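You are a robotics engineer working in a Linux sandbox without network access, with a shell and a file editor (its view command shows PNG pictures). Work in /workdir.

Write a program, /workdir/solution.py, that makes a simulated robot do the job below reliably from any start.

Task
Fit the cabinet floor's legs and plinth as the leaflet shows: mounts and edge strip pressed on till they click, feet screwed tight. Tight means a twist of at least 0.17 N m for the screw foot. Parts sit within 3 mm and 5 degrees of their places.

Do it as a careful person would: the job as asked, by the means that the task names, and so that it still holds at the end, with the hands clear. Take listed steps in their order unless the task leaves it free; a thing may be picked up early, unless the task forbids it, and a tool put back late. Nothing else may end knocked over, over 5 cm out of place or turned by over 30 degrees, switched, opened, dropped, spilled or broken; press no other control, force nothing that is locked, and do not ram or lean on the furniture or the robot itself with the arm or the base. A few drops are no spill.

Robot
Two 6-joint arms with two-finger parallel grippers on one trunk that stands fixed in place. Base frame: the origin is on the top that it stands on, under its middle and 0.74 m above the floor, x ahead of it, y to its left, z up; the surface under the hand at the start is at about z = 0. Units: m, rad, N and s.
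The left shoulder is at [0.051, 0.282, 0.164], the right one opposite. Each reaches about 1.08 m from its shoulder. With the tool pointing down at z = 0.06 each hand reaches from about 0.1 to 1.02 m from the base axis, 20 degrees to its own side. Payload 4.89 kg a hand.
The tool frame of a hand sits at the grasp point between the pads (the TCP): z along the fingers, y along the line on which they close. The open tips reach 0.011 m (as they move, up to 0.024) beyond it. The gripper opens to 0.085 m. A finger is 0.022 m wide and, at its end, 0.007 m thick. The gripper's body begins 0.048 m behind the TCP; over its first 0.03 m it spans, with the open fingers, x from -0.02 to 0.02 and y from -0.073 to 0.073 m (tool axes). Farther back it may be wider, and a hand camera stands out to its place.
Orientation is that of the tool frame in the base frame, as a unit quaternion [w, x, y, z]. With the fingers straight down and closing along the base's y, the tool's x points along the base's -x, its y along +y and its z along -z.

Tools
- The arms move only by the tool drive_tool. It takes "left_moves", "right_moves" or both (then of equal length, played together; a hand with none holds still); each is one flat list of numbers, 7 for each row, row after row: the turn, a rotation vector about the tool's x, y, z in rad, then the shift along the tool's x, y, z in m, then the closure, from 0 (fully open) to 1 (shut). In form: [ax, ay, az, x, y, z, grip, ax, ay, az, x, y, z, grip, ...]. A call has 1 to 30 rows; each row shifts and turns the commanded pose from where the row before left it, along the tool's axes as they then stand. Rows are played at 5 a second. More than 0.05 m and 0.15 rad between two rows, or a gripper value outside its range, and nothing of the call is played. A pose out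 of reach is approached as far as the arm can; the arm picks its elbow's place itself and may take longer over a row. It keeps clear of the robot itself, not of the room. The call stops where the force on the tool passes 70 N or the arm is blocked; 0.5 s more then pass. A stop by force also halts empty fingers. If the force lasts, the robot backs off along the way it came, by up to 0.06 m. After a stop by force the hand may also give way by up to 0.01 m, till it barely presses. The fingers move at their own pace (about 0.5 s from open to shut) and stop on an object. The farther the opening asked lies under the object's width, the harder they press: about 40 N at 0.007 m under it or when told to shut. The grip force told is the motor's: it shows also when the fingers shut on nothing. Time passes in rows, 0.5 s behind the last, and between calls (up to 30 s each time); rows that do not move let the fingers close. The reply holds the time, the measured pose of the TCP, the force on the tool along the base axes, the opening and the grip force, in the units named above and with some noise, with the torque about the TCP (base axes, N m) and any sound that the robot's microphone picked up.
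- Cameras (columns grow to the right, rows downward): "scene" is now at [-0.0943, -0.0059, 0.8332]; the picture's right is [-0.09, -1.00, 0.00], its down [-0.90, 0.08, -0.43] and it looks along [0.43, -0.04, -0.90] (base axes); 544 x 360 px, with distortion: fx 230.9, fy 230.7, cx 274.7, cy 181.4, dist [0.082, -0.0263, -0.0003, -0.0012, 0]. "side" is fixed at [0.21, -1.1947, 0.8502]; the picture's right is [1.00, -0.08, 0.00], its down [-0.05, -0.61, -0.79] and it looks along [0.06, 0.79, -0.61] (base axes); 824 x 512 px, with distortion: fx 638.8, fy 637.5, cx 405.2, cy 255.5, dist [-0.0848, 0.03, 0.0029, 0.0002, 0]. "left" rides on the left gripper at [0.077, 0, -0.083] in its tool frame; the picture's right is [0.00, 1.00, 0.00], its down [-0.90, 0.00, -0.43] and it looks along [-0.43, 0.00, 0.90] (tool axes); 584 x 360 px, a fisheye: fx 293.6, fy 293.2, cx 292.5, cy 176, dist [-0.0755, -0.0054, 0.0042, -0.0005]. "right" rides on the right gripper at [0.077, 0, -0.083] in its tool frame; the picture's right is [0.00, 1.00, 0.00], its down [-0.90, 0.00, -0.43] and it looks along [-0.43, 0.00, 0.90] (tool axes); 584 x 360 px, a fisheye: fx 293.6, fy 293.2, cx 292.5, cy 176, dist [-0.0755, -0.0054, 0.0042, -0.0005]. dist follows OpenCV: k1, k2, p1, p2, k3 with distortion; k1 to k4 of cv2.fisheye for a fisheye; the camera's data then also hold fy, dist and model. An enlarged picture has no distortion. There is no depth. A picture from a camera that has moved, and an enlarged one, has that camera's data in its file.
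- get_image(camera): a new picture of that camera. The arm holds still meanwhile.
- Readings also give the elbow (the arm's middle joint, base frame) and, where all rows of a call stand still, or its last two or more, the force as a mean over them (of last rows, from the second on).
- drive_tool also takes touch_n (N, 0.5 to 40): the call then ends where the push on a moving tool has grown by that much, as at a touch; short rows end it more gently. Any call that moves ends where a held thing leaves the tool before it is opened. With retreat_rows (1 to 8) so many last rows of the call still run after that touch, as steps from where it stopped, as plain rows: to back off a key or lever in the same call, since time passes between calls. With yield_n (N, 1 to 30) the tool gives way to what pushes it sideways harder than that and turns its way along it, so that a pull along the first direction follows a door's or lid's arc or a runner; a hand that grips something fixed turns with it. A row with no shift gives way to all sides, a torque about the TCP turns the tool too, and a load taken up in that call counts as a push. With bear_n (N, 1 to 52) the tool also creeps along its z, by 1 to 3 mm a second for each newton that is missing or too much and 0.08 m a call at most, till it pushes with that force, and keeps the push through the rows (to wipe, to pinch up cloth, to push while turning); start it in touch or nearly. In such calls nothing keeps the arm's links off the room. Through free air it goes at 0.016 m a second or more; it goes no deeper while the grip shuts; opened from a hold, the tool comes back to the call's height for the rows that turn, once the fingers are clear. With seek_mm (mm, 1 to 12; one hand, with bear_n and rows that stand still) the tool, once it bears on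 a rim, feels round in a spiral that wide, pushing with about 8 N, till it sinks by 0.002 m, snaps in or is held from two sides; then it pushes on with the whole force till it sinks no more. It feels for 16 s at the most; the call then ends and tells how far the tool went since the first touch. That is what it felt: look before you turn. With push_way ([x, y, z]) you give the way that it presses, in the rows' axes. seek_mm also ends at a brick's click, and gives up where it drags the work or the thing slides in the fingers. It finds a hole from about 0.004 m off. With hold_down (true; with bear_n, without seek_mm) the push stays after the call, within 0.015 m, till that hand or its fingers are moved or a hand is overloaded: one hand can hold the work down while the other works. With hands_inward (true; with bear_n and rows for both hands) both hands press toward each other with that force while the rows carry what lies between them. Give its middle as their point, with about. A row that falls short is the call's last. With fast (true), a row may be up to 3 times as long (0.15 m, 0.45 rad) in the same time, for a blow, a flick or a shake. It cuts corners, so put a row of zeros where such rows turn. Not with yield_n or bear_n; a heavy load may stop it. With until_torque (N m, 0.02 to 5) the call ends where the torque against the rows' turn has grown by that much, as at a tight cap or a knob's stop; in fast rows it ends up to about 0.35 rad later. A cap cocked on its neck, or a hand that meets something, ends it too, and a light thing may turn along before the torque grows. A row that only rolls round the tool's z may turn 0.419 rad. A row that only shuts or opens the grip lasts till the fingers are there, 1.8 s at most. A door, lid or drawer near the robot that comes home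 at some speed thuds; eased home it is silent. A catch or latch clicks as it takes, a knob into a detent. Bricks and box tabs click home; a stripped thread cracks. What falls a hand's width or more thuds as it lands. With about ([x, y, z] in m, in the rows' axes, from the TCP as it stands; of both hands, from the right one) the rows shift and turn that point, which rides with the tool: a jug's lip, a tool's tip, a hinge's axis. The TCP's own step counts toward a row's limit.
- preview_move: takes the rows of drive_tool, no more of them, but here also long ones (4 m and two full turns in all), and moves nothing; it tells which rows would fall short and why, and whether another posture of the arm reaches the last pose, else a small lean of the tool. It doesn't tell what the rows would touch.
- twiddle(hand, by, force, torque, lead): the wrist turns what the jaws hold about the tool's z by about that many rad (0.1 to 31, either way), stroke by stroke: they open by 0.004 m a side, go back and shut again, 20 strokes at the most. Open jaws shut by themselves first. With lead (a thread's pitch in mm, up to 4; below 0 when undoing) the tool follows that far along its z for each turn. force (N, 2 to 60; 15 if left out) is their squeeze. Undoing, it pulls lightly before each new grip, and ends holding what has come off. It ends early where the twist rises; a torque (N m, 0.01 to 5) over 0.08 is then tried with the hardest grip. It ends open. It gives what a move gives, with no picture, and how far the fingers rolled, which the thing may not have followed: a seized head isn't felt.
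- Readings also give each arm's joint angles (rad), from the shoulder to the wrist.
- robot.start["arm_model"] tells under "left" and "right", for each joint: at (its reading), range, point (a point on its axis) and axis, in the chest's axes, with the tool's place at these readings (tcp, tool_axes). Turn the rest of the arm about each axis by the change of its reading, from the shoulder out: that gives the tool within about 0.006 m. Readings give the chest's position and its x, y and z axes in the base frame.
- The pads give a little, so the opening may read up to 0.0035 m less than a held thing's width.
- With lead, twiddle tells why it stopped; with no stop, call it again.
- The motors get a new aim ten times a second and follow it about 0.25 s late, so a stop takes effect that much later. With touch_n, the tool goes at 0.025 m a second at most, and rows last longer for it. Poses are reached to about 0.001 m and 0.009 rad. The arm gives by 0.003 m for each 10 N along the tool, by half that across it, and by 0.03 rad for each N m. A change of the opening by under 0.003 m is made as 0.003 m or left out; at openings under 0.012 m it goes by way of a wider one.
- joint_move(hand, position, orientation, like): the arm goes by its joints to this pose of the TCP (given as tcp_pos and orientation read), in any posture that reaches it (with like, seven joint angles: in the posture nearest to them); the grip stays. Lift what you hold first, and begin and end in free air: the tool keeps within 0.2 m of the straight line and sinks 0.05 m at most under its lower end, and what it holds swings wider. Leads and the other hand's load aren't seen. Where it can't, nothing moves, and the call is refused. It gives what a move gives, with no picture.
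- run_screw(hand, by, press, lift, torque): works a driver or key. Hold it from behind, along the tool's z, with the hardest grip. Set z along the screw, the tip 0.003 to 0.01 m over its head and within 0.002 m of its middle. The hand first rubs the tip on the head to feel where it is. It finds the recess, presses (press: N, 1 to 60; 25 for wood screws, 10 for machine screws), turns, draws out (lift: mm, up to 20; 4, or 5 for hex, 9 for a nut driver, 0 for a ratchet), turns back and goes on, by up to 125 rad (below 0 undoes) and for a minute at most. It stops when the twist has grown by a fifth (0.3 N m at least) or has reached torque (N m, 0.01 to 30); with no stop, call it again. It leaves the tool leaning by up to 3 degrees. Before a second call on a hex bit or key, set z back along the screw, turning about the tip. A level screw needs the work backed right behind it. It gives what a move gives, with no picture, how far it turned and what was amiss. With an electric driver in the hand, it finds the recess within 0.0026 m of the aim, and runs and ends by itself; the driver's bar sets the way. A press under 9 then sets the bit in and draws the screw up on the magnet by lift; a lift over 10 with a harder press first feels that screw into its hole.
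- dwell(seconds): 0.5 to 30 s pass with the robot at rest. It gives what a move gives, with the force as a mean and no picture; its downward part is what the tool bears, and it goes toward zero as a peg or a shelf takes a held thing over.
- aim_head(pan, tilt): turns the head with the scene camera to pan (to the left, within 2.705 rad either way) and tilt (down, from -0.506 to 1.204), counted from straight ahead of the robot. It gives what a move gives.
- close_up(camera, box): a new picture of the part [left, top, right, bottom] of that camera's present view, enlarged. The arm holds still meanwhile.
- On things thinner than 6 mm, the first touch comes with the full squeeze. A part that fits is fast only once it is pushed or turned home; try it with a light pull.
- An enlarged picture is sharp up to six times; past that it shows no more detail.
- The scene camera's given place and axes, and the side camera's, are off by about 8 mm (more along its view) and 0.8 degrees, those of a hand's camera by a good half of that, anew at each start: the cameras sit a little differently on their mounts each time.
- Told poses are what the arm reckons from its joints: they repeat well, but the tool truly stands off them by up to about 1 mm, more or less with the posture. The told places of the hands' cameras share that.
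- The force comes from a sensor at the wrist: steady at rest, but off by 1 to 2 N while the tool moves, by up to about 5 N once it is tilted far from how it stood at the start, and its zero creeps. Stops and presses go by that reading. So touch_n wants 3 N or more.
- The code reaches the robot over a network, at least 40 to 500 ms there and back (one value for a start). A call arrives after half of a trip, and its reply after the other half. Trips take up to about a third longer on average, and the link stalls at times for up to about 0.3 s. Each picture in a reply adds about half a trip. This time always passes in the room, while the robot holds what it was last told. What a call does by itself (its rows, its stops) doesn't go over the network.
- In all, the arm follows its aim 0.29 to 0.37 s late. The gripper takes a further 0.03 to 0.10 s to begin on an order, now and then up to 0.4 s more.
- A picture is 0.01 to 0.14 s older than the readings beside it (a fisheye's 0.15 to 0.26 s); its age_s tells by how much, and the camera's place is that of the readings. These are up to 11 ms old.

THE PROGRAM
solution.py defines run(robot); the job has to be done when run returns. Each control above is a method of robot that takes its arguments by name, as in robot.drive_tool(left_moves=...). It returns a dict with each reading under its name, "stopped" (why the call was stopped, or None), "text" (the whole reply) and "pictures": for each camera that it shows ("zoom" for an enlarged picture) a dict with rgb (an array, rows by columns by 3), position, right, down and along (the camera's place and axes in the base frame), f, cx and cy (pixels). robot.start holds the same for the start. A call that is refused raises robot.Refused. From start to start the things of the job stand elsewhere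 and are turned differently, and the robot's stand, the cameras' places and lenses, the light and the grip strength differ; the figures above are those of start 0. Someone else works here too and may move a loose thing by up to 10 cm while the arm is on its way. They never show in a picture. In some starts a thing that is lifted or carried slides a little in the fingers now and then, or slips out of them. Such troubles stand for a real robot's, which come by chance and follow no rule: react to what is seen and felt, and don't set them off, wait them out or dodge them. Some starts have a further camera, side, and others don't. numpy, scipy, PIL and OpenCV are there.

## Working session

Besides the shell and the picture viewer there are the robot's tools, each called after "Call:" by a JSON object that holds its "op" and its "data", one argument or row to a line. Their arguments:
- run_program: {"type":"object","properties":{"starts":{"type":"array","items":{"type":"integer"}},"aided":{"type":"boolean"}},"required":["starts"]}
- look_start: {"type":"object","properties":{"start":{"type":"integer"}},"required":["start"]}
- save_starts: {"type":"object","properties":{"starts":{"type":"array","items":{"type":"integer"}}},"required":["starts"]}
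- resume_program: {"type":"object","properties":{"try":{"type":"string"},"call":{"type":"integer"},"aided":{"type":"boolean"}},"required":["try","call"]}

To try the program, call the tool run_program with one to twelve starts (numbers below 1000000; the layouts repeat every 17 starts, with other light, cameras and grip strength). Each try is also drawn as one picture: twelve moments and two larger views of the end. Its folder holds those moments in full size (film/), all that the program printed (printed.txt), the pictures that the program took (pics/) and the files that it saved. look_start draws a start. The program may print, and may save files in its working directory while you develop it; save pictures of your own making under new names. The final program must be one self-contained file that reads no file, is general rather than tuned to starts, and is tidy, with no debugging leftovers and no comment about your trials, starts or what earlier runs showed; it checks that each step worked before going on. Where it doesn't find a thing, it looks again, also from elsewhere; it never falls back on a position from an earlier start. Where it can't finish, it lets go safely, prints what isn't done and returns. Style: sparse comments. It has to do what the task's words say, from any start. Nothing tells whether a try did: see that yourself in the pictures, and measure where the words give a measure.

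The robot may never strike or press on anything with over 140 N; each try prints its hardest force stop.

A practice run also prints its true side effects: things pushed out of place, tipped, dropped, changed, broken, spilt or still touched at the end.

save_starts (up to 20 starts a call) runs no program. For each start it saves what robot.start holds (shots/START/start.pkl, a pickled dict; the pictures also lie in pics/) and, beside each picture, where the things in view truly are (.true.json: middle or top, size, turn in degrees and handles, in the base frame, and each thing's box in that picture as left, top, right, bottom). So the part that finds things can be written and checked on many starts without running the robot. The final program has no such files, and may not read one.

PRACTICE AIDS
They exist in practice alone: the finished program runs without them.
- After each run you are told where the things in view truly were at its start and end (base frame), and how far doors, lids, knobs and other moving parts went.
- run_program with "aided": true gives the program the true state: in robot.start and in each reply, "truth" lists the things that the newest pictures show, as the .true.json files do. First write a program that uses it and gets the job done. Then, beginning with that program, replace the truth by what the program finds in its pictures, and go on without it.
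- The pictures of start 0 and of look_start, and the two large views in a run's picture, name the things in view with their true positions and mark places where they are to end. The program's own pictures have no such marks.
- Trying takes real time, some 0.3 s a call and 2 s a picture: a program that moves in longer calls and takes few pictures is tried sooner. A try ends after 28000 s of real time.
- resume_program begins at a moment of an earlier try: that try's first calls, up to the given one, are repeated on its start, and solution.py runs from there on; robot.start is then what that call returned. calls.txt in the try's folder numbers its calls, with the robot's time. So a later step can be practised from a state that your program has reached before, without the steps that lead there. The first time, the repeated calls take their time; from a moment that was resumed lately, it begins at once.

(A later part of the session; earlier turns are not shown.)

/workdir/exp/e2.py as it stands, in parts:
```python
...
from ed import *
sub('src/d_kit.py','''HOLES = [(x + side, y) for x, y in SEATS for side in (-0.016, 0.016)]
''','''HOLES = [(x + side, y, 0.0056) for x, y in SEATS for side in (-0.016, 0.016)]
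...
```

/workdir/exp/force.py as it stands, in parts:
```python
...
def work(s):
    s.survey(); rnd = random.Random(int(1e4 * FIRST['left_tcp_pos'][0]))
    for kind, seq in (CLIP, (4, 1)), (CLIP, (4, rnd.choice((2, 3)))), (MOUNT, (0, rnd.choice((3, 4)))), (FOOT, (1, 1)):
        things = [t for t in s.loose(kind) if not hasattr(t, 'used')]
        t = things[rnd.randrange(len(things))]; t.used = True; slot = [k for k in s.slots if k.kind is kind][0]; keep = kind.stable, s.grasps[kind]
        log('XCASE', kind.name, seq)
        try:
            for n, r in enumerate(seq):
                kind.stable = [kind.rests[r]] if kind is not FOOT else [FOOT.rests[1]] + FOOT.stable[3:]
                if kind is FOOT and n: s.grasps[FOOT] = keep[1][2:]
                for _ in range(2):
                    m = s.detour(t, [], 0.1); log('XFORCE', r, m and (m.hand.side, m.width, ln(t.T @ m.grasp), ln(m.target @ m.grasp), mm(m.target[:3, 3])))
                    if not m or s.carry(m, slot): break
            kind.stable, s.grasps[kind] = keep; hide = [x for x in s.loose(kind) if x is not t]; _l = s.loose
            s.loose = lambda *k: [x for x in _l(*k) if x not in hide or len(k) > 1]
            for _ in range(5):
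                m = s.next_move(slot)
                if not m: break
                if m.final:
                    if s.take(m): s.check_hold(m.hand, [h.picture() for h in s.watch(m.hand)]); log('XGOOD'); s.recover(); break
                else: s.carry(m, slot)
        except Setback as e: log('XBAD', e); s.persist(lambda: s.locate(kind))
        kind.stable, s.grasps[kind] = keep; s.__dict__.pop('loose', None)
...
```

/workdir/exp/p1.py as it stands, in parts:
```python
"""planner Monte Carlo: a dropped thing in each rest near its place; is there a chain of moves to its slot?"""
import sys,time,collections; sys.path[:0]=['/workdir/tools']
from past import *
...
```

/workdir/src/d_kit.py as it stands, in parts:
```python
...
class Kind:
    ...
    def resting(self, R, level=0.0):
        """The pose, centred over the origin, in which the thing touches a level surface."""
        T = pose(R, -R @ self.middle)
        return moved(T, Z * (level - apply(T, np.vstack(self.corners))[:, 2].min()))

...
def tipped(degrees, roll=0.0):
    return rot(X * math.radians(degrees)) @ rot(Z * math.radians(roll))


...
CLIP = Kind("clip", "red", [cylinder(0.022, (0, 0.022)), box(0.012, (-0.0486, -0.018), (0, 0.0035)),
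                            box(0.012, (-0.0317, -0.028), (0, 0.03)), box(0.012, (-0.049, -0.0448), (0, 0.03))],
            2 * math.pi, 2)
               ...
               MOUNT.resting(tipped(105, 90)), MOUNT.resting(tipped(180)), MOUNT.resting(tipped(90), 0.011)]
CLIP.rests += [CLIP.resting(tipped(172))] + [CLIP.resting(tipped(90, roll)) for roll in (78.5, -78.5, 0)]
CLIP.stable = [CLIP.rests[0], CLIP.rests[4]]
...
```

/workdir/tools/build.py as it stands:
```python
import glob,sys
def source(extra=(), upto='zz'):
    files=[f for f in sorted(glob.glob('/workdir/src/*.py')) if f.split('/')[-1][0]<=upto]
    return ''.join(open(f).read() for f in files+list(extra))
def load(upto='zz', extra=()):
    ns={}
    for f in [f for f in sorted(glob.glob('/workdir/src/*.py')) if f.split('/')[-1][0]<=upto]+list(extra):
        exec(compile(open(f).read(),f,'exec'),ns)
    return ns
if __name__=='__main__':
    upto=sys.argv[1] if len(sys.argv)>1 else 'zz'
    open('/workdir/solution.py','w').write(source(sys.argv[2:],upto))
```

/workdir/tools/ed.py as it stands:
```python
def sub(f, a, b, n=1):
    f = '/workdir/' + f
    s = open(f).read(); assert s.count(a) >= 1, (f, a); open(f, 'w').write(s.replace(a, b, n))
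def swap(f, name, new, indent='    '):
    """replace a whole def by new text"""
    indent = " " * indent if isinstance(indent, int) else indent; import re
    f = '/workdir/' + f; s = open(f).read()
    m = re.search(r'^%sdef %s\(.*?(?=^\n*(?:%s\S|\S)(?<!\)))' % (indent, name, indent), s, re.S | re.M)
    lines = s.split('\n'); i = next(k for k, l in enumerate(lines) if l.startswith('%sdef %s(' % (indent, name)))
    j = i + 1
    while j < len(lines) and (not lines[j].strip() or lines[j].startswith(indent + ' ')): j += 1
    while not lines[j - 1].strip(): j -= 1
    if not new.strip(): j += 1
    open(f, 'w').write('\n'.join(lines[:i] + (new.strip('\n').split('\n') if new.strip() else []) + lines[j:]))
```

```bash
cd /workdir && for r in 0 1 3 5 7 13; do echo == $r; grep -E "X[A-Z]|SETBACK|review|search|next_move|inspect|check_hold|take" runs/047_start$r/log.txt | cut -c7-130 ; done | head -60; sed -i 's/if s.take(m): s.check_hold/if s.take(m): m.hand.exit = m.hand.T; s.check_hold/' exp/force.py; sed -i 's/for kind, seq in (CLIP, (4, 1)), /for kind, seq in /' exp/force.py; python tools/build.py zz exp/dbg.py exp/force.py
```

```text
== 0
#37 XCASE clip (4, 1)
#37 XFORCE 4 ('left', 0.044, 30, 64, '(387.5,467.0,49.0)')
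#39 inspect err (0.2,-0.5,0.1) yaw 0.8 tilt 0.2/0 
#43 take True gap 43.9 
#45 check_hold 0.91 err (-0.2,-0.2,0.9) yaw 0.8 tilt 89.9/90 hold (-4.6,6.4,28.3) 
#50 inspect err (-1.0,-1.4,-0.4) yaw 0.9 tilt 91.3/93 
#50 XFORCE 1 ('left', 0.044, 29, 52, '(380.0,491.3,36.5)')
#52 inspect err (-0.7,0.0,0.5) yaw 0.7 tilt 92.4/93 
#56 take True gap 43.9 
#58 check_hold 0.88 err (-0.1,0.8,0.9) yaw -0.2 tilt 173.8/173 hold (-0.5,13.5,1.5) 
#65 review clip True err (-0.4,0.7,1.2) yaw 0.6 tilt 168.4/171 z [ 0.  -0.2 -1. ] 
#65 inspect err (-0.4,0.7,1.2) yaw 0.6 tilt 168.4/171 
#65 next_move left clip (380.6,494.7,14.2) cost 6.8 w44 lean 62,40 detour to (380.0,465.0,49.0) 
#67 inspect err (-0.5,0.7,0.8) yaw 0.6 tilt 168.4/171 
#71 take True gap 43.9 
#73 check_hold 0.89 err (0.1,-3.1,2.2) yaw -1.3 tilt 89.4/88 hold (-0.4,12.9,1.8) 
#78 inspect err (-0.5,-2.6,2.1) yaw -0.4 tilt 95.4/93 
#78 next_move left clip (379.5,483.4,37.1) cost 3.1 w44 lean 65,30 FINAL to (163.0,-85.5,25.0) 
#80 inspect err (-0.6,-0.4,1.1) yaw 0.2 tilt 95.3/93 
#84 take True gap 43.9 
 s.take(m): s.check_hold(m.hand, [h.picture() for h in s.watch(m.hand)]); log('XGOOD'); s.recover(); break
== 1
#37 XCASE clip (4, 1)
#37 XFORCE 4 ('right', 0.044, 30, 60, '(507.5,-527.0,49.0)')
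#39 inspect err (0.4,-0.4,-1.2) yaw 0.0 tilt 0.1/0 
#43 take True gap 44.0 
#45 check_hold 0.90 err (0.6,0.3,-0.8) yaw 0.2 tilt 89.4/90 hold (0.0,7.3,26.8) 
#50 inspect err (0.9,1.5,-0.8) yaw 0.0 tilt 91.1/93 
#50 XFORCE 1 ('right', 0.044, 29, 52, '(494.3,-549.8,36.5)')
#52 inspect err (0.2,0.7,0.1) yaw -0.1 tilt 92.3/93 
#56 take True gap 44.0 
#58 check_hold 0.83 err (-0.2,-0.5,1.3) yaw 0.0 tilt 174.2/173 hold (0.1,14.4,1.6) 
#65 review clip True err (0.1,-0.8,1.2) yaw -0.6 tilt 169.4/171 z [ 0.1  0.1 -1. ] 
#65 inspect err (0.1,-0.8,1.2) yaw -0.6 tilt 169.4/171 
#65 next_move right clip (495.1,-548.8,14.2) cost 6.7 w44 lean 61,40 detour to (507.5,-527.0,49.0) 
#67 inspect err (0.0,-0.8,0.9) yaw -0.5 tilt 169.3/171 
#71 take True gap 44.0 
#73 check_hold 0.84 err (0.6,0.7,-0.6) yaw -0.0 tilt 91.3/89 hold (-0.4,13.5,-0.8) 
#78 inspect err (0.9,2.0,1.1) yaw 0.5 tilt 95.6/93 
#78 next_move right clip (498.9,-543.0,36.1) cost 3.0 w44 lean 66,30 FINAL to (114.2,-197.5,24.8) 
#80 inspect err (0.5,1.5,0.7) yaw 0.4 tilt 95.5/93 
#84 take True gap 44.0 
 s.take(m): s.check_hold(m.hand, [h.picture() for h in s.watch(m.hand)]); log('XGOOD'); s.recover(); break
== 3
#37 XCASE clip (4, 1)
#37 XFORCE 4 ('left', 0.044, 30, 60, '(620.0,325.0,49.0)')
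#39 inspect err (-0.1,-0.9,-1.0) yaw -0.7 tilt 0.2/0 
#43 take True gap 44.1 
#45 check_hold 0.88 err (-0.4,-0.0,-0.2) yaw 0.3 tilt 89.7/90 hold (-0.7,8.5,27.9) 
#50 inspect err (-1.2,-1.4,-0.6) yaw 0.4 tilt 91.2/93 
#50 XFORCE 1 ('left', 0.044, 29, 52, '(620.0,351.3,36.5)')
#52 inspect err (-1.5,-0.1,0.4) yaw 0.2 tilt 92.4/93 
#56 take True gap 44.1 
#58 check_hold 0.91 err (-1.7,1.1,1.6) yaw 0.5 tilt 174.5/173 hold (-0.4,12.5,2.3) 
#65 review clip True err (-0.2,0.7,1.1) yaw 0.3 tilt 168.9/171 z [ 0.  -0.2 -1. ] 
#65 inspect err (-0.2,0.7,1.1) yaw 0.3 tilt 168.9/171 
#65 next_move left clip (620.8,347.7,14.1) cost 6.8 w44 lean 41,60 detour to (627.5,353.0,49.0) 
#67 inspect err (0.2,0.5,1.2) yaw 0.3 tilt 169.1/171 
#71 take True gap 44.1 
```

```bash
cd /workdir && python - <<'EOF'
import sys; sys.path[:0]=['/workdir/tools']
from ed import *
sub('src/d_kit.py',"CLIP.rests += [CLIP.resting(tipped(172))] + [CLIP.resting(tipped(90, roll)) for roll in (78.5, -78.5, 0)]","CLIP.rests += [CLIP.resting(tipped(*turns)) for turns in ((189, 0), (90, 78.5), (90, -78.5), (93, 0))]")
EOF
OMP_NUM_THREADS=1 timeout 250 python exp/p1.py CLIP 60 1; python tools/build.py zz exp/dbg.py exp/force.py
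```

```text
clip 0 {'F44': 12}
clip 1 {'d44 F44': 10, 'd44 d44 F44': 2}
clip 2 {'d71 F44': 5, 'd22 F44': 6, 'd22 d22 F44': 1}
clip 3 {'d22 F44': 7, 'd71 F44': 4, 'd22 d71 F44': 1}
clip 4 {'F44': 9, 'd44 F44': 2, 'd22 F44': 1}
```

Call:
{"op": "run_program", "data": {
  "starts": [2,4,8,10],
  "aided": true
}}

```text
start 2: the program ran to its end; ended at 455 s after 177 calls; force stops 0; side effects: none; picture: runs/048_start2/film.png
truly, at the start (base frame, m): cabinet floor panel middle [0.199, 0.16, 0.012], turned -84.0 degrees; plinth clip middle [0.546, 0.557, 0.015], turned 31.0 degrees; plinth clip middle [0.51, -0.227, 0.015], turned 22.0 degrees; plinth board middle [0.34, 0.36, 0.047], turned 0.0 degrees; leg mount middle [0.387, 0.245, 0.023], turned -96.0 degrees; screw foot middle [0.403, 0.472, 0.028], turned 117.0 degrees; leg mount middle [0.145, -0.176, 0.02], turned -82.0 degrees; screw foot middle [0.229, -0.292, 0.028], turned -164.0 degrees; leg mount middle [0.174, 0.549, 0.02], turned 49.0 degrees; screw foot middle [0.472, 0.297, 0.028], turned 107.0 degrees; leg mount middle [0.438, 0.102, 0.023], turned -3.0 degrees; screw foot middle [0.34, -0.335, 0.028], turned -26.0 degrees; plinth edge strip middle [0.351, -0.07, 0.008], turned -2.0 degrees; leaflet middle [0.629, 0.091, 0.133], turned -93.0 degrees
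truly, at the end (base frame, m): cabinet floor panel middle [0.199, 0.16, 0.012], turned -84.0 degrees; plinth clip middle [0.642, -0.24, 0.015], turned 120.0 degrees; plinth clip middle [0.51, -0.227, 0.015], turned 22.0 degrees; plinth board middle [0.34, 0.36, 0.047], turned 0.0 degrees; leg mount middle [0.387, 0.245, 0.023], turned -96.0 degrees; screw foot middle [0.403, 0.472, 0.028], turned 117.0 degrees; leg mount middle [0.145, -0.176, 0.02], turned -82.0 degrees; screw foot middle [0.229, -0.292, 0.028], turned -164.0 degrees; leg mount middle [0.6, 0.441, 0.031], turned 1.0 degrees; screw foot middle [0.562, -0.354, 0.02], turned 117.0 degrees; leg mount middle [0.438, 0.102, 0.023], turned -3.0 degrees; screw foot middle [0.34, -0.335, 0.028], turned -26.0 degrees; plinth edge strip middle [0.351, -0.07, 0.008], turned -2.0 degrees
Not done: a mount is not fitted; a mount is not fitted; a mount is not fitted; a mount is not fitted; a clip is not fitted; a clip is not fitted; a foot is not fitted; a foot is not fitted; a foot is not fitted; a foot is not fitted; a board is not fitted; a strip is not fitted

start 4: the program ran to its end; ended at 447 s after 200 calls; force stops 0; side effects: none; picture: runs/048_start4/film.png
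truly, at the start (base frame, m): cabinet floor panel middle [0.283, -0.095, 0.012], turned 176.0 degrees; plinth clip middle [0.353, 0.32, 0.015], turned 179.0 degrees; plinth clip middle [0.538, -0.479, 0.015], turned -8.0 degrees; plinth board middle [0.34, 0.06, 0.047], turned 0.0 degrees; leg mount middle [0.489, 0.206, 0.02], turned -104.0 degrees; screw foot middle [0.106, 0.146, 0.028], turned -12.0 degrees; leg mount middle [0.405, -0.342, 0.027], turned -82.0 degrees; screw foot middle [0.135, -0.27, 0.028], turned -79.0 degrees; leg mount middle [0.181, 0.134, 0.02], turned 89.0 degrees; screw foot middle [0.19, 0.318, 0.028], turned 68.0 degrees; leg mount middle [0.18, -0.546, 0.02], turned -177.0 degrees; screw foot middle [0.447, -0.624, 0.028], turned -65.0 degrees; plinth edge strip middle [0.32, -0.358, 0.008], turned -9.0 degrees; leaflet middle [0.625, -0.174, 0.133], turned -85.0 degrees; taped screw carton middle [0.71, -0.7, 0.03], turned -98.0 degrees
truly, at the end (base frame, m): cabinet floor panel middle [0.283, -0.095, 0.012], turned 176.0 degrees; plinth clip middle [0.353, 0.32, 0.015], turned 179.0 degrees; plinth clip middle [0.62, 0.3, 0.015], turned 89.0 degrees; plinth board middle [0.34, 0.06, 0.047], turned 0.0 degrees; leg mount middle [0.58, 0.16, 0.028], turned 0.0 degrees; screw foot middle [0.46, 0.169, 0.02], turned -57.0 degrees; leg mount middle [0.405, -0.342, 0.027], turned -82.0 degrees; screw foot middle [0.135, -0.27, 0.028], turned -79.0 degrees; leg mount middle [0.181, 0.134, 0.02], turned 89.0 degrees; screw foot middle [0.19, 0.318, 0.028], turned 68.0 degrees; leg mount middle [0.18, -0.546, 0.02], turned -177.0 degrees; screw foot middle [0.447, -0.624, 0.028], turned -65.0 degrees; plinth edge strip middle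 [0.32, -0.358, 0.008], turned -9.0 degrees
Not done: a mount is not fitted; a mount is not fitted; a mount is not fitted; a mount is not fitted; a clip is not fitted; a clip is not fitted; a foot is not fitted; a foot is not fitted; a foot is not fitted; a foot is not fitted; a board is not fitted; a strip is not fitted

start 8: the program ran to its end; ended at 441 s after 178 calls; force stops 0; side effects: none; picture: runs/048_start8/film.png
truly, at the start (base frame, m): cabinet floor panel middle [0.33, -0.05, 0.012], turned -90.0 degrees; plinth clip middle [0.556, 0.286, 0.015], turned 89.0 degrees; plinth clip middle [0.575, -0.311, 0.015], turned -8.0 degrees; plinth board middle [0.34, 0.16, 0.047], turned 0.0 degrees; leg mount middle [0.308, 0.404, 0.02], turned -12.0 degrees; screw foot middle [0.185, 0.275, 0.028], turned -55.0 degrees; leg mount middle [0.4, -0.286, 0.029], turned 179.0 degrees; screw foot middle [0.034, -0.262, 0.028], turned -156.0 degrees; leg mount middle [0.167, 0.011, 0.02], turned -121.0 degrees; screw foot middle [0.4, 0.383, 0.028], turned 3.0 degrees; leg mount middle [0.228, -0.261, 0.031], turned -173.0 degrees; screw foot middle [0.166, -0.527, 0.028], turned 21.0 degrees; plinth edge strip middle [0.34, -0.26, 0.008], turned 0.0 degrees; leaflet middle [0.655, -0.027, 0.133], turned -92.0 degrees; taped screw carton middle [0.71, -0.6, 0.03], turned -98.0 degrees
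truly, at the end (base frame, m): cabinet floor panel middle [0.33, -0.05, 0.012], turned -90.0 degrees; plinth clip middle [0.556, 0.286, 0.015], turned 89.0 degrees; plinth clip middle [0.601, 0.419, 0.015], turned 23.0 degrees; plinth board middle [0.34, 0.16, 0.047], turned 0.0 degrees; leg mount middle [0.308, 0.404, 0.02], turned -12.0 degrees; screw foot middle [0.185, 0.275, 0.028], turned -55.0 degrees; leg mount middle [0.4, -0.286, 0.029], turned 179.0 degrees; screw foot middle [0.034, -0.262, 0.028], turned -156.0 degrees; leg mount middle [0.167, 0.011, 0.02], turned -121.0 degrees; screw foot middle [0.4, 0.383, 0.028], turned 3.0 degrees; leg mount middle [0.581, -0.36, 0.028], turned 30.0 degrees; screw foot middle [0.498, 0.083, 0.02], turned 4.0 degrees; plinth edge strip middle [0.34, -0.26, 0.007], turned 0.0 degrees
Not done: a mount is not fitted; a mount is not fitted; a mount is not fitted; a mount is not fitted; a clip is not fitted; a clip is not fitted; a foot is not fitted; a foot is not fitted; a foot is not fitted; a foot is not fitted; a board is not fitted; a strip is not fitted

start 10: the program ran to its end; ended at 415 s after 177 calls; force stops 0; side effects: none; picture: runs/048_start10/film.png
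truly, at the start (base frame, m): cabinet floor panel middle [0.349, -0.161, 0.012], turned 101.0 degrees; plinth clip middle [0.489, 0.134, 0.015], turned 62.0 degrees; plinth clip middle [0.414, -0.456, 0.015], turned 173.0 degrees; plinth board middle [0.34, 0.06, 0.047], turned 0.0 degrees; leg mount middle [0.182, -0.133, 0.02], turned 99.0 degrees; screw foot middle [0.104, 0.086, 0.028], turned -134.0 degrees; leg mount middle [0.527, -0.458, 0.02], turned 119.0 degrees; screw foot middle [0.424, -0.598, 0.028], turned -77.0 degrees; leg mount middle [0.272, 0.295, 0.02], turned 61.0 degrees; screw foot middle [0.625, 0.13, 0.028], turned 17.0 degrees; leg mount middle [0.184, -0.248, 0.02], turned 25.0 degrees; screw foot middle [0.153, -0.567, 0.028], turned -78.0 degrees; plinth edge strip middle [0.357, -0.374, 0.008], turned -6.0 degrees; leaflet middle [0.655, -0.186, 0.133], turned -91.0 degrees
truly, at the end (base frame, m): cabinet floor panel middle [0.349, -0.161, 0.012], turned 101.0 degrees; plinth clip middle [0.489, 0.134, 0.015], turned 62.0 degrees; plinth clip middle [0.46, 0.34, 0.015], turned 0.0 degrees; plinth board middle [0.34, 0.06, 0.047], turned 0.0 degrees; leg mount middle [0.182, -0.133, 0.02], turned 99.0 degrees; screw foot middle [0.104, 0.086, 0.028], turned -134.0 degrees; leg mount middle [0.6, 0.28, 0.031], turned 152.0 degrees; screw foot middle [0.499, -0.022, 0.02], turned -136.0 degrees; leg mount middle [0.272, 0.295, 0.02], turned 61.0 degrees; screw foot middle [0.625, 0.13, 0.028], turned 17.0 degrees; leg mount middle [0.184, -0.248, 0.02], turned 25.0 degrees; screw foot middle [0.153, -0.567, 0.028], turned -78.0 degrees; plinth edge strip middle [0.357, -0.374, 0.008], turned -6.0 degrees
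Not done: a mount is not fitted; a mount is not fitted; a mount is not fitted; a mount is not fitted; a clip is not fitted; a clip is not fitted; a foot is not fitted; a foot is not fitted; a foot is not fitted; a foot is not fitted; a board is not fitted; a strip is not fitted
```

```bash
cd /workdir && ls && ls runs | tail -15 && wc -l src/*.py && for s in 2 4 8 10; do echo "=== $s"; grep -E "X[A-Z]|SETBACK|review|search|next_move|inspect|check_hold|take" runs/048_start$s/log.txt | cut -c7-130 | head -60; done
```

```text
exp
pics
runs
shots
solution.py
src
start0
tools
v
046_start71
046_start72
046_start73
046_start74
046_start75
047_start0
047_start1
047_start13
047_start3
047_start5
047_start7
048_start10
048_start2
048_start4
048_start8
    93 src/a_geom.py
    77 src/b_solid.py
   189 src/c_arm.py
    97 src/d_kit.py
   108 src/e_view.py
    92 src/f_fit.py
   284 src/g_find.py
   245 src/h_robot.py
   136 src/i_survey.py
   211 src/j_plan.py
   206 src/k_carry.py
   530 src/l_job.py
  2268 total
=== 2
#39 XCASE clip (4, 2)
#39 XFORCE 4 ('left', 0.044, 1, 1, '(613.1,651.5,0.2)')
#41 inspect err (-0.3,-0.2,-1.2) yaw -0.2 tilt 0.9/0 
#45 take True gap 44.0 
#47 check_hold 0.82 err (-1.2,0.5,-0.9) yaw 0.1 tilt 1.1/0 hold (0.4,-1.0,26.4) 
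#52 inspect err (-0.2,-0.1,0.9) yaw 0.2 tilt 0.5/0 
#52 XFORCE 2 ('left', 0.044, 1, 1, '(613.0,651.5,0.2)')
#53 inspect err (-0.0,-0.3,1.6) yaw 0.2 tilt 0.5/0 
#57 take True gap 44.0 
#58 check_hold 0.64 err (-0.4,-0.6,0.5) yaw 0.4 tilt 1.8/0 hold (0.3,0.0,27.4) 
#63 inspect err (-0.1,-1.0,0.8) yaw -0.6 tilt 0.4/0 
#63 next_move left clip (619.9,640.0,15.8) cost 2.2 w44 lean 30,29 FINAL to (136.2,259.4,23.2) 
#65 inspect err (-0.2,0.0,0.3) yaw -0.3 tilt 0.6/0 
#69 take True gap 43.1 
#73 check_hold 0.79 err (0.3,0.0,-0.5) yaw -0.4 tilt 0.8/1 hold (4.5,6.0,28.3) 
#73 XGOOD
#78 check_hold 0.82 err (-1.5,-0.5,-2.3) yaw 0.2 tilt 0.8/0 hold (4.7,5.5,29.8) 
#85 review clip True err (-1.3,-0.4,-0.7) yaw -0.2 tilt 0.4/0 z [-0. -0.  1.] 
#85 inspect err (-1.3,-0.4,-0.7) yaw -0.2 tilt 0.4/0 
#85 XCASE mount (0, 3)
#85 XFORCE 0 ('right', 0.034, 49, 49, '(543.2,-369.7,21.3)')
#88 inspect err (1.5,0.1,-0.6) yaw 0.1 tilt 95.4/95 
#92 take True gap 34.1 
#95 check_hold 0.88 err (0.6,0.2,-0.7) yaw -0.2 tilt 95.3/95 hold (-0.1,11.3,29.3) 
#100 inspect err (0.6,-0.3,-0.9) yaw 0.1 tilt 95.3/95 
#100 XFORCE 3 ('right', 0.061, 30, 61, '(569.4,-376.3,29.1)')
#102 inspect err (1.2,-0.1,-0.3) yaw 0.1 tilt 95.3/95 
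#106 take True gap 60.8 
#108 check_hold 0.89 err (1.1,0.7,1.4) yaw -2.4 tilt 106.1/106 hold (20.8,9.2,19.7) 
#113 inspect err (0.1,-0.5,0.1) yaw -0.5 tilt 105.1/105 
#113 next_move left mount (559.1,-360.5,24.1) cost 4.7 w34 lean 44,62 FINAL to (136.4,259.4,18.7) 
#116 inspect err (0.0,-0.6,-1.0) yaw 0.2 tilt 105.2/105 
#120 take True gap 33.5 
#123 check_hold 0.90 err (0.2,0.5,0.4) yaw 0.2 tilt 105.2/105 hold (10.7,-2.4,26.1) 
#123 XGOOD
#127 check_hold 0.80 err (1.0,-0.2,0.1) yaw 0.4 tilt 0.2/0 hold (10.2,-2.3,26.4) 
#132 inspect err (1.3,-0.1,0.4) yaw -0.1 tilt 1.2/0 
#132 XCASE foot (1, 1)
#132 XFORCE 1 ('left', 0.0516, 43, 29, '(573.3,-383.1,11.2)')
#134 inspect err (0.3,-0.2,-1.0) yaw 0.0 tilt 0.5/0 
#138 take True gap 51.2 
#140 check_hold 0.64 err (1.5,-3.1,-2.5) yaw 0.0 tilt 68.6/72 hold (2.5,-4.7,59.0) 
#145 inspect err (0.4,-3.6,-0.8) yaw 0.0 tilt 72.1/72 
#145 XFORCE 1 ('right', 0.012, 18, 18, '(586.6,-360.0,11.2)')
#148 inspect err (0.4,-0.9,0.1) yaw 0.0 tilt 72.1/72 
#152 take True gap 13.9 
#154 check_hold 0.87 err (0.6,-0.6,0.3) yaw 0.0 tilt 72.0/72 hold (22.1,-37.7,49.4) 
#159 inspect err (0.0,-0.0,-0.0) yaw 0.0 tilt 72.4/72 
#159 next_move right foot (560.0,-356.0,20.0) cost 2.6 w51 lean 22,49 FINAL to (135.5,259.3,52.7) 
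#161 inspect err (0.7,0.4,0.6) yaw 0.0 tilt 72.6/72 
#165 take True gap 51.2 
#168 check_hold 0.73 err (0.7,0.4,0.7) yaw 0.0 tilt 72.3/73 hold (2.7,-5.6,56.4) 
#168 XGOOD
#170 check_hold 0.64 err (-0.2,0.4,2.4) yaw 0.0 tilt 70.6/73 hold (1.7,-3.7,55.1) 
#175 inspect err (2.6,-0.8,-0.2) yaw 0.0 tilt 72.7/72 
=== 4
#41 XCASE clip (4, 2)
#41 XFORCE 4 ('right', 0.044, 30, 65, '(487.6,-492.9,50.5)')
#43 inspect err (0.3,0.8,-0.7) yaw -0.3 tilt 0.1/0 
#47 take True gap 43.2 
#49 check_hold 0.92 err (0.5,0.5,-0.2) yaw 0.2 tilt 92.9/93 hold (-2.4,7.4,26.2) 
#54 inspect err (-0.7,0.3,0.8) yaw 0.4 tilt 92.9/93 
#54 XFORCE 2 ('right', 0.022, 20, 58, '(504.0,-519.6,21.9)')
#56 inspect err (-0.5,0.1,0.9) yaw 0.1 tilt 93.2/93 
#60 take True gap 21.6 
#62 check_hold 0.85 err (0.4,-0.3,-0.7) yaw -0.2 tilt 90.7/91 hold (11.5,30.7,11.4) 
#67 inspect err (0.5,-0.7,-0.1) yaw -0.3 tilt 90.0/90 
#67 next_move right clip (500.5,-499.7,18.9) cost 5.7 w22 lean 58,20 detour to (565.7,-620.0,50.5) 
#69 inspect err (0.1,-0.4,-0.6) yaw 0.0 tilt 90.0/90 
#74 take True gap 22.1 
#76 check_hold 0.89 err (-0.1,-0.1,1.1) yaw -0.1 tilt 93.0/93 hold (10.9,29.2,11.2) 
#81 inspect err (0.1,-0.3,0.9) yaw 0.2 tilt 93.1/93 
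#81 next_move right clip (580.1,-619.3,35.9) cost 3.0 w44 lean 63,30 FINAL to (391.4,-50.5,25.0) 
#83 inspect err (0.1,-0.2,0.7) yaw 0.3 tilt 93.1/93 
#87 take True gap 43.9 
#88 check_hold 0.89 err (-0.1,0.5,-0.5) yaw -0.1 tilt 93.3/94 hold (0.0,7.6,28.7) 
#88 XGOOD
#92 check_hold 0.82 err (-0.1,0.2,-0.4) yaw 0.3 tilt 0.2/1 hold (0.2,7.5,28.5) 
#97 inspect err (-0.0,-0.1,-0.6) yaw 0.5 tilt 0.0/0 
#97 XCASE mount (0, 4)
#97 XFORCE 0 ('right', 0.034, 0, 0, '(499.4,340.0,21.3)')
#99 inspect err (-0.1,-0.6,-0.5) yaw -0.1 tilt 95.4/95 
#103 take True gap 34.1 
#105 check_hold 0.76 err (-1.1,1.0,1.5) yaw 0.2 tilt 94.5/95 hold (0.6,13.5,19.7) 
#110 inspect err (-0.3,-0.2,-0.9) yaw -0.5 tilt 95.2/95 
#110 XFORCE 4 ('left', 0.058, 50, 35, '(480.0,340.0,50.0)')
#113 inspect err (-0.7,-0.2,-1.0) yaw -0.4 tilt 94.9/95 
#117 take True gap 58.0 
#119 check_hold 0.62 err (-0.3,-1.0,1.0) yaw 0.2 tilt 179.0/179 hold (-0.0,16.8,-14.4) 
#124 inspect at (479.7,343.2,30.2) 
#124 next_move left mount (479.7,343.2,30.2) cost 6.6 w58 lean 25,60 detour to (480.0,359.4,21.3) 
#126 inspect at (479.7,343.2,29.6) 
#130 take True gap 58.0 
#132 check_hold 0.89 err (0.1,0.2,-0.6) yaw -0.2 tilt 94.7/96 hold (0.0,13.0,-14.1) 
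#137 inspect err (-0.2,-1.1,-1.2) yaw 0.1 tilt 94.7/95 
#137 next_move left mount (479.8,339.9,18.8) cost 3.4 w34 lean 33,62 FINAL to (391.4,-50.5,20.5) 
#139 inspect err (-0.1,-0.3,-0.5) yaw 0.2 tilt 94.7/95 
#144 take True gap 34.1 
#147 check_hold 0.89 err (0.3,-0.3,-0.4) yaw 0.1 tilt 96.0/95 hold (-0.1,14.5,25.8) 
#147 XGOOD
#151 check_hold 0.84 err (0.4,0.1,-0.0) yaw -0.3 tilt 32.3/31 hold (-0.1,13.7,26.0) 
#156 inspect err (-0.1,0.4,-0.6) yaw 0.5 tilt 32.1/32 
#156 XCASE foot (1, 1)
#156 XFORCE 1 ('left', 0.0516, 50, 22, '(480.0,366.6,11.2)')
#158 inspect err (-0.8,0.7,-0.9) yaw 0.0 tilt 0.5/0 
#162 take True gap 50.7 
#164 check_hold 0.75 err (0.4,2.1,-0.0) yaw 0.0 tilt 71.8/72 hold (5.2,2.7,56.3) 
#169 inspect err (-0.4,1.8,-0.9) yaw 0.0 tilt 72.2/73 
#169 XFORCE 1 ('left', 0.012, 20, 27, '(486.6,180.0,11.1)')
#171 inspect err (-0.4,0.1,-0.1) yaw 0.0 tilt 72.4/73 
#175 take True gap 14.0 
#177 check_hold 0.90 err (0.4,0.2,0.5) yaw 0.0 tilt 73.6/74 hold (40.1,14.6,48.5) 
#182 inspect err (-0.6,0.8,0.1) yaw 0.0 tilt 72.3/72 
#182 next_move left foot (460.4,172.8,20.1) cost 2.6 w51 lean 22,50 FINAL to (391.3,-50.5,54.5) 
#184 inspect err (0.1,0.7,0.8) yaw 0.0 tilt 72.5/72 
#188 take True gap 51.5 
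=== 8
#39 XCASE clip (4, 3)
#39 XFORCE 4 ('left', 0.044, 0, 0, '(601.5,433.5,0.1)')
#41 inspect err (-0.4,-0.5,-0.8) yaw -0.2 tilt 0.2/0 
#46 take True gap 44.1 
#48 check_hold 0.71 err (-0.0,-0.0,-0.8) yaw 0.4 tilt 0.8/0 hold (0.2,0.4,25.4) 
#55 review clip True err (-0.2,0.3,-0.8) yaw 0.4 tilt 0.1/0 z [-0. -0.  1.] 
#55 inspect err (-0.2,0.3,-0.8) yaw 0.4 tilt 0.1/0 
#55 XFORCE 3 ('left', 0.044, 0, 0, '(594.6,432.4,0.0)')
#57 inspect err (-0.2,0.1,-0.8) yaw 0.4 tilt 0.3/0 
#61 take True gap 44.1 
#63 check_hold 0.73 err (-0.1,-0.3,-0.5) yaw -0.2 tilt 0.7/0 hold (0.4,0.7,25.0) 
#68 inspect err (0.1,-0.1,0.2) yaw -0.7 tilt 0.0/0 
#68 next_move left clip (600.1,420.9,15.2) cost 1.3 w44 lean 0,0 FINAL to (278.0,54.9,25.0) 
#70 inspect err (0.2,-0.4,0.8) yaw -0.8 tilt 0.2/0 
#74 take True gap 44.1 
#78 check_hold 0.71 err (-0.1,0.5,0.4) yaw -0.5 tilt 1.8/0 hold (0.4,-1.5,27.7) 
#78 XGOOD
#82 check_hold 0.68 err (-0.7,0.2,-0.0) yaw 0.3 tilt 0.3/2 hold (0.5,-2.1,28.4) 
#87 inspect err (0.4,-0.6,1.2) yaw -0.0 tilt 0.3/0 
#87 XCASE mount (0, 3)
#87 XFORCE 0 ('left', 0.034, 4, 10, '(489.7,443.2,21.3)')
#89 inspect err (-0.1,0.3,0.2) yaw -0.3 tilt 90.5/90 
#93 take True gap 33.2 
#95 check_hold 0.87 err (-0.4,1.0,-0.2) yaw 0.0 tilt 89.8/90 hold (4.8,20.4,19.6) 
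#100 inspect err (0.1,0.1,-0.7) yaw 0.3 tilt 94.9/95 
#100 XFORCE 3 ('left', 0.034, 0, 0, '(489.8,443.2,21.3)')
#102 inspect err (-0.0,0.4,-1.3) yaw 0.2 tilt 94.9/95 
#106 take True gap 33.6 
#107 check_hold 0.92 err (-0.4,0.1,-0.4) yaw 0.1 tilt 94.4/95 hold (-0.6,13.3,20.7) 
#112 inspect err (-0.9,-0.0,-0.9) yaw 0.1 tilt 94.8/95 
#112 next_move left mount (480.1,460.0,19.1) cost 3.3 w34 lean 33,62 FINAL to (278.0,54.9,20.5) 
#114 inspect err (-0.5,-0.3,-0.5) yaw 0.1 tilt 94.9/95 
#118 take True gap 34.0 
#121 check_hold 0.81 err (-0.2,1.0,-0.3) yaw 0.2 tilt 94.7/95 hold (1.0,12.8,26.7) 
#121 XGOOD
#126 check_hold 0.81 err (-1.1,-0.3,0.2) yaw 0.7 tilt 32.2/33 hold (1.3,11.1,27.0) 
#131 inspect err (-0.4,0.1,-0.6) yaw -0.4 tilt 32.1/32 
#131 XCASE foot (1, 1)
#131 XFORCE 1 ('right', 0.0516, 50, 22, '(523.1,93.3,11.2)')
#133 inspect err (-0.7,-0.1,-0.8) yaw 0.0 tilt 0.1/0 
#137 take True gap 51.2 
#140 check_hold 0.79 err (2.0,1.3,-0.1) yaw 0.0 tilt 72.7/72 hold (3.7,-6.9,58.5) 
#145 inspect err (2.3,1.2,-0.6) yaw 0.0 tilt 72.7/72 
#145 XFORCE 1 ('right', 0.012, 17, 18, '(500.0,53.4,11.2)')
#147 inspect err (1.1,0.7,0.0) yaw 0.0 tilt 73.0/72 
#151 take True gap 14.1 
#153 check_hold 0.86 err (0.7,-0.4,0.3) yaw 0.0 tilt 72.0/72 hold (22.1,-38.1,49.5) 
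#158 inspect err (-0.0,-0.3,0.0) yaw 0.0 tilt 72.1/72 
#158 next_move right foot (496.0,80.7,20.0) cost 2.8 w51 lean 15,57 FINAL to (277.9,54.9,54.5) 
#160 inspect err (-0.3,-0.5,0.1) yaw 0.0 tilt 72.2/72 
#165 take True gap 51.7 
#168 check_hold 0.81 err (-0.6,-0.6,0.3) yaw 0.0 tilt 71.2/72 hold (2.9,-4.5,54.9) 
#168 XGOOD
#172 check_hold 0.80 err (-0.3,-2.8,-0.5) yaw 0.0 tilt 71.8/73 hold (2.9,-5.1,57.0) 
#177 inspect err (0.3,-1.5,-0.6) yaw 0.0 tilt 72.9/73 
=== 10
#39 XCASE clip (4, 2)
#39 XFORCE 4 ('right', 0.0715, 1, 1, '(653.3,-541.9,0.2)')
#41 inspect err (-0.9,-0.6,-2.1) yaw -0.6 tilt 1.0/0 
#45 take True gap 70.3 
#47 check_hold 0.67 err (0.3,-1.3,-0.8) yaw 0.9 tilt 0.4/1 hold (0.4,-13.3,23.8) 
#52 inspect err (1.0,-0.2,-0.7) yaw -0.1 tilt 0.8/0 
#52 XFORCE 2 ('right', 0.044, 1, 1, '(641.9,-526.8,0.3)')
#54 inspect err (0.5,-0.2,-1.1) yaw -0.0 tilt 0.8/0 
#58 take True gap 43.9 
#60 check_hold 0.86 err (0.2,-0.5,-1.1) yaw 0.4 tilt 1.5/0 hold (0.1,0.7,25.8) 
#65 inspect err (0.6,1.0,-0.5) yaw 0.0 tilt 0.6/0 
#65 next_move right clip (640.6,-539.0,14.5) cost 1.4 w44 lean 1,0 FINAL to (419.1,-254.9,24.8) 
#67 inspect err (0.6,0.7,-1.2) yaw -0.0 tilt 0.6/0 
#71 take True gap 43.9 
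#74 check_hold 0.90 err (0.3,0.4,-0.5) yaw -0.4 tilt 1.1/1 hold (-0.1,0.4,25.4) 
#74 XGOOD
#79 check_hold 0.90 err (0.3,0.1,-1.3) yaw 0.1 tilt 0.2/1 hold (-0.3,0.7,26.2) 
#84 inspect err (-0.0,1.0,-0.7) yaw -0.0 tilt 0.2/0 
#84 XCASE mount (0, 3)
#84 XFORCE 0 ('right', 0.034, 0, 0, '(600.0,299.4,21.3)')
#86 inspect err (0.2,0.1,-0.9) yaw 0.2 tilt 94.8/95 
#91 take True gap 33.7 
#93 check_hold 0.85 err (0.1,-0.6,-0.3) yaw 0.1 tilt 94.6/95 hold (-0.2,14.3,20.8) 
#98 inspect err (0.0,-0.5,-1.1) yaw 0.1 tilt 94.9/95 
#98 XFORCE 3 ('left', 0.061, 50, 42, '(490.6,-3.7,29.1)')
#101 inspect err (-0.1,-0.3,-0.8) yaw 0.2 tilt 94.8/95 
#105 take True gap 60.7 
#107 check_hold 0.85 err (-1.5,-0.9,0.7) yaw -0.7 tilt 104.6/105 hold (24.0,6.3,19.7) 
#112 inspect err (1.4,1.1,-0.0) yaw 0.2 tilt 105.2/105 
#112 next_move right mount (501.4,-17.9,24.0) cost 5.1 w34 lean 47,62 FINAL to (419.1,-254.9,20.3) 
#115 inspect err (0.8,0.7,0.2) yaw 1.1 tilt 105.2/105 
#119 take True gap 33.7 
#122 check_hold 0.86 err (0.3,-0.6,-0.3) yaw 1.2 tilt 105.4/105 hold (11.7,3.7,25.5) 
#122 XGOOD
#126 check_hold 0.88 err (-0.0,-0.3,0.4) yaw 0.0 tilt 0.3/1 hold (11.6,3.7,25.5) 
#131 inspect err (-0.4,0.7,1.4) yaw -0.0 tilt 1.4/0 
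#131 XCASE foot (1, 1)
#131 XFORCE 1 ('right', 0.0516, 50, 22, '(316.9,393.3,11.1)')
#133 inspect err (0.4,0.3,-0.6) yaw 0.0 tilt 0.9/0 
#137 take True gap 51.5 
#139 check_hold 0.87 err (-3.1,1.1,-0.8) yaw 0.0 tilt 72.5/71 hold (0.1,7.8,58.0) 
#144 inspect err (-2.2,0.1,-0.9) yaw 0.0 tilt 72.4/72 
#144 XFORCE 1 ('left', 0.012, 26, 27, '(666.6,380.0,11.1)')
#147 inspect err (-0.9,0.0,-0.2) yaw 0.0 tilt 72.6/72 
#151 take True gap 13.9 
#153 check_hold 0.90 err (1.2,-0.1,0.1) yaw 0.0 tilt 72.5/73 hold (15.2,40.3,49.5) 
#158 inspect err (-0.1,-0.6,-0.3) yaw 0.0 tilt 72.4/72 
#158 next_move left foot (639.9,382.4,19.7) cost 2.7 w51 lean 22,50 FINAL to (419.2,-254.9,54.3) 
#160 inspect err (0.4,-0.6,-0.0) yaw 0.0 tilt 72.8/72 
#164 take True gap 51.5 
#167 check_hold 0.78 err (0.7,-0.3,0.5) yaw 0.0 tilt 72.6/73 hold (0.0,6.1,54.4) 
#167 XGOOD
#171 check_hold 0.84 err (1.4,3.0,-1.3) yaw 0.0 tilt 72.9/72 hold (0.2,7.3,56.9) 
#176 inspect err (1.0,1.1,-0.9) yaw 0.0 tilt 72.4/72 
```

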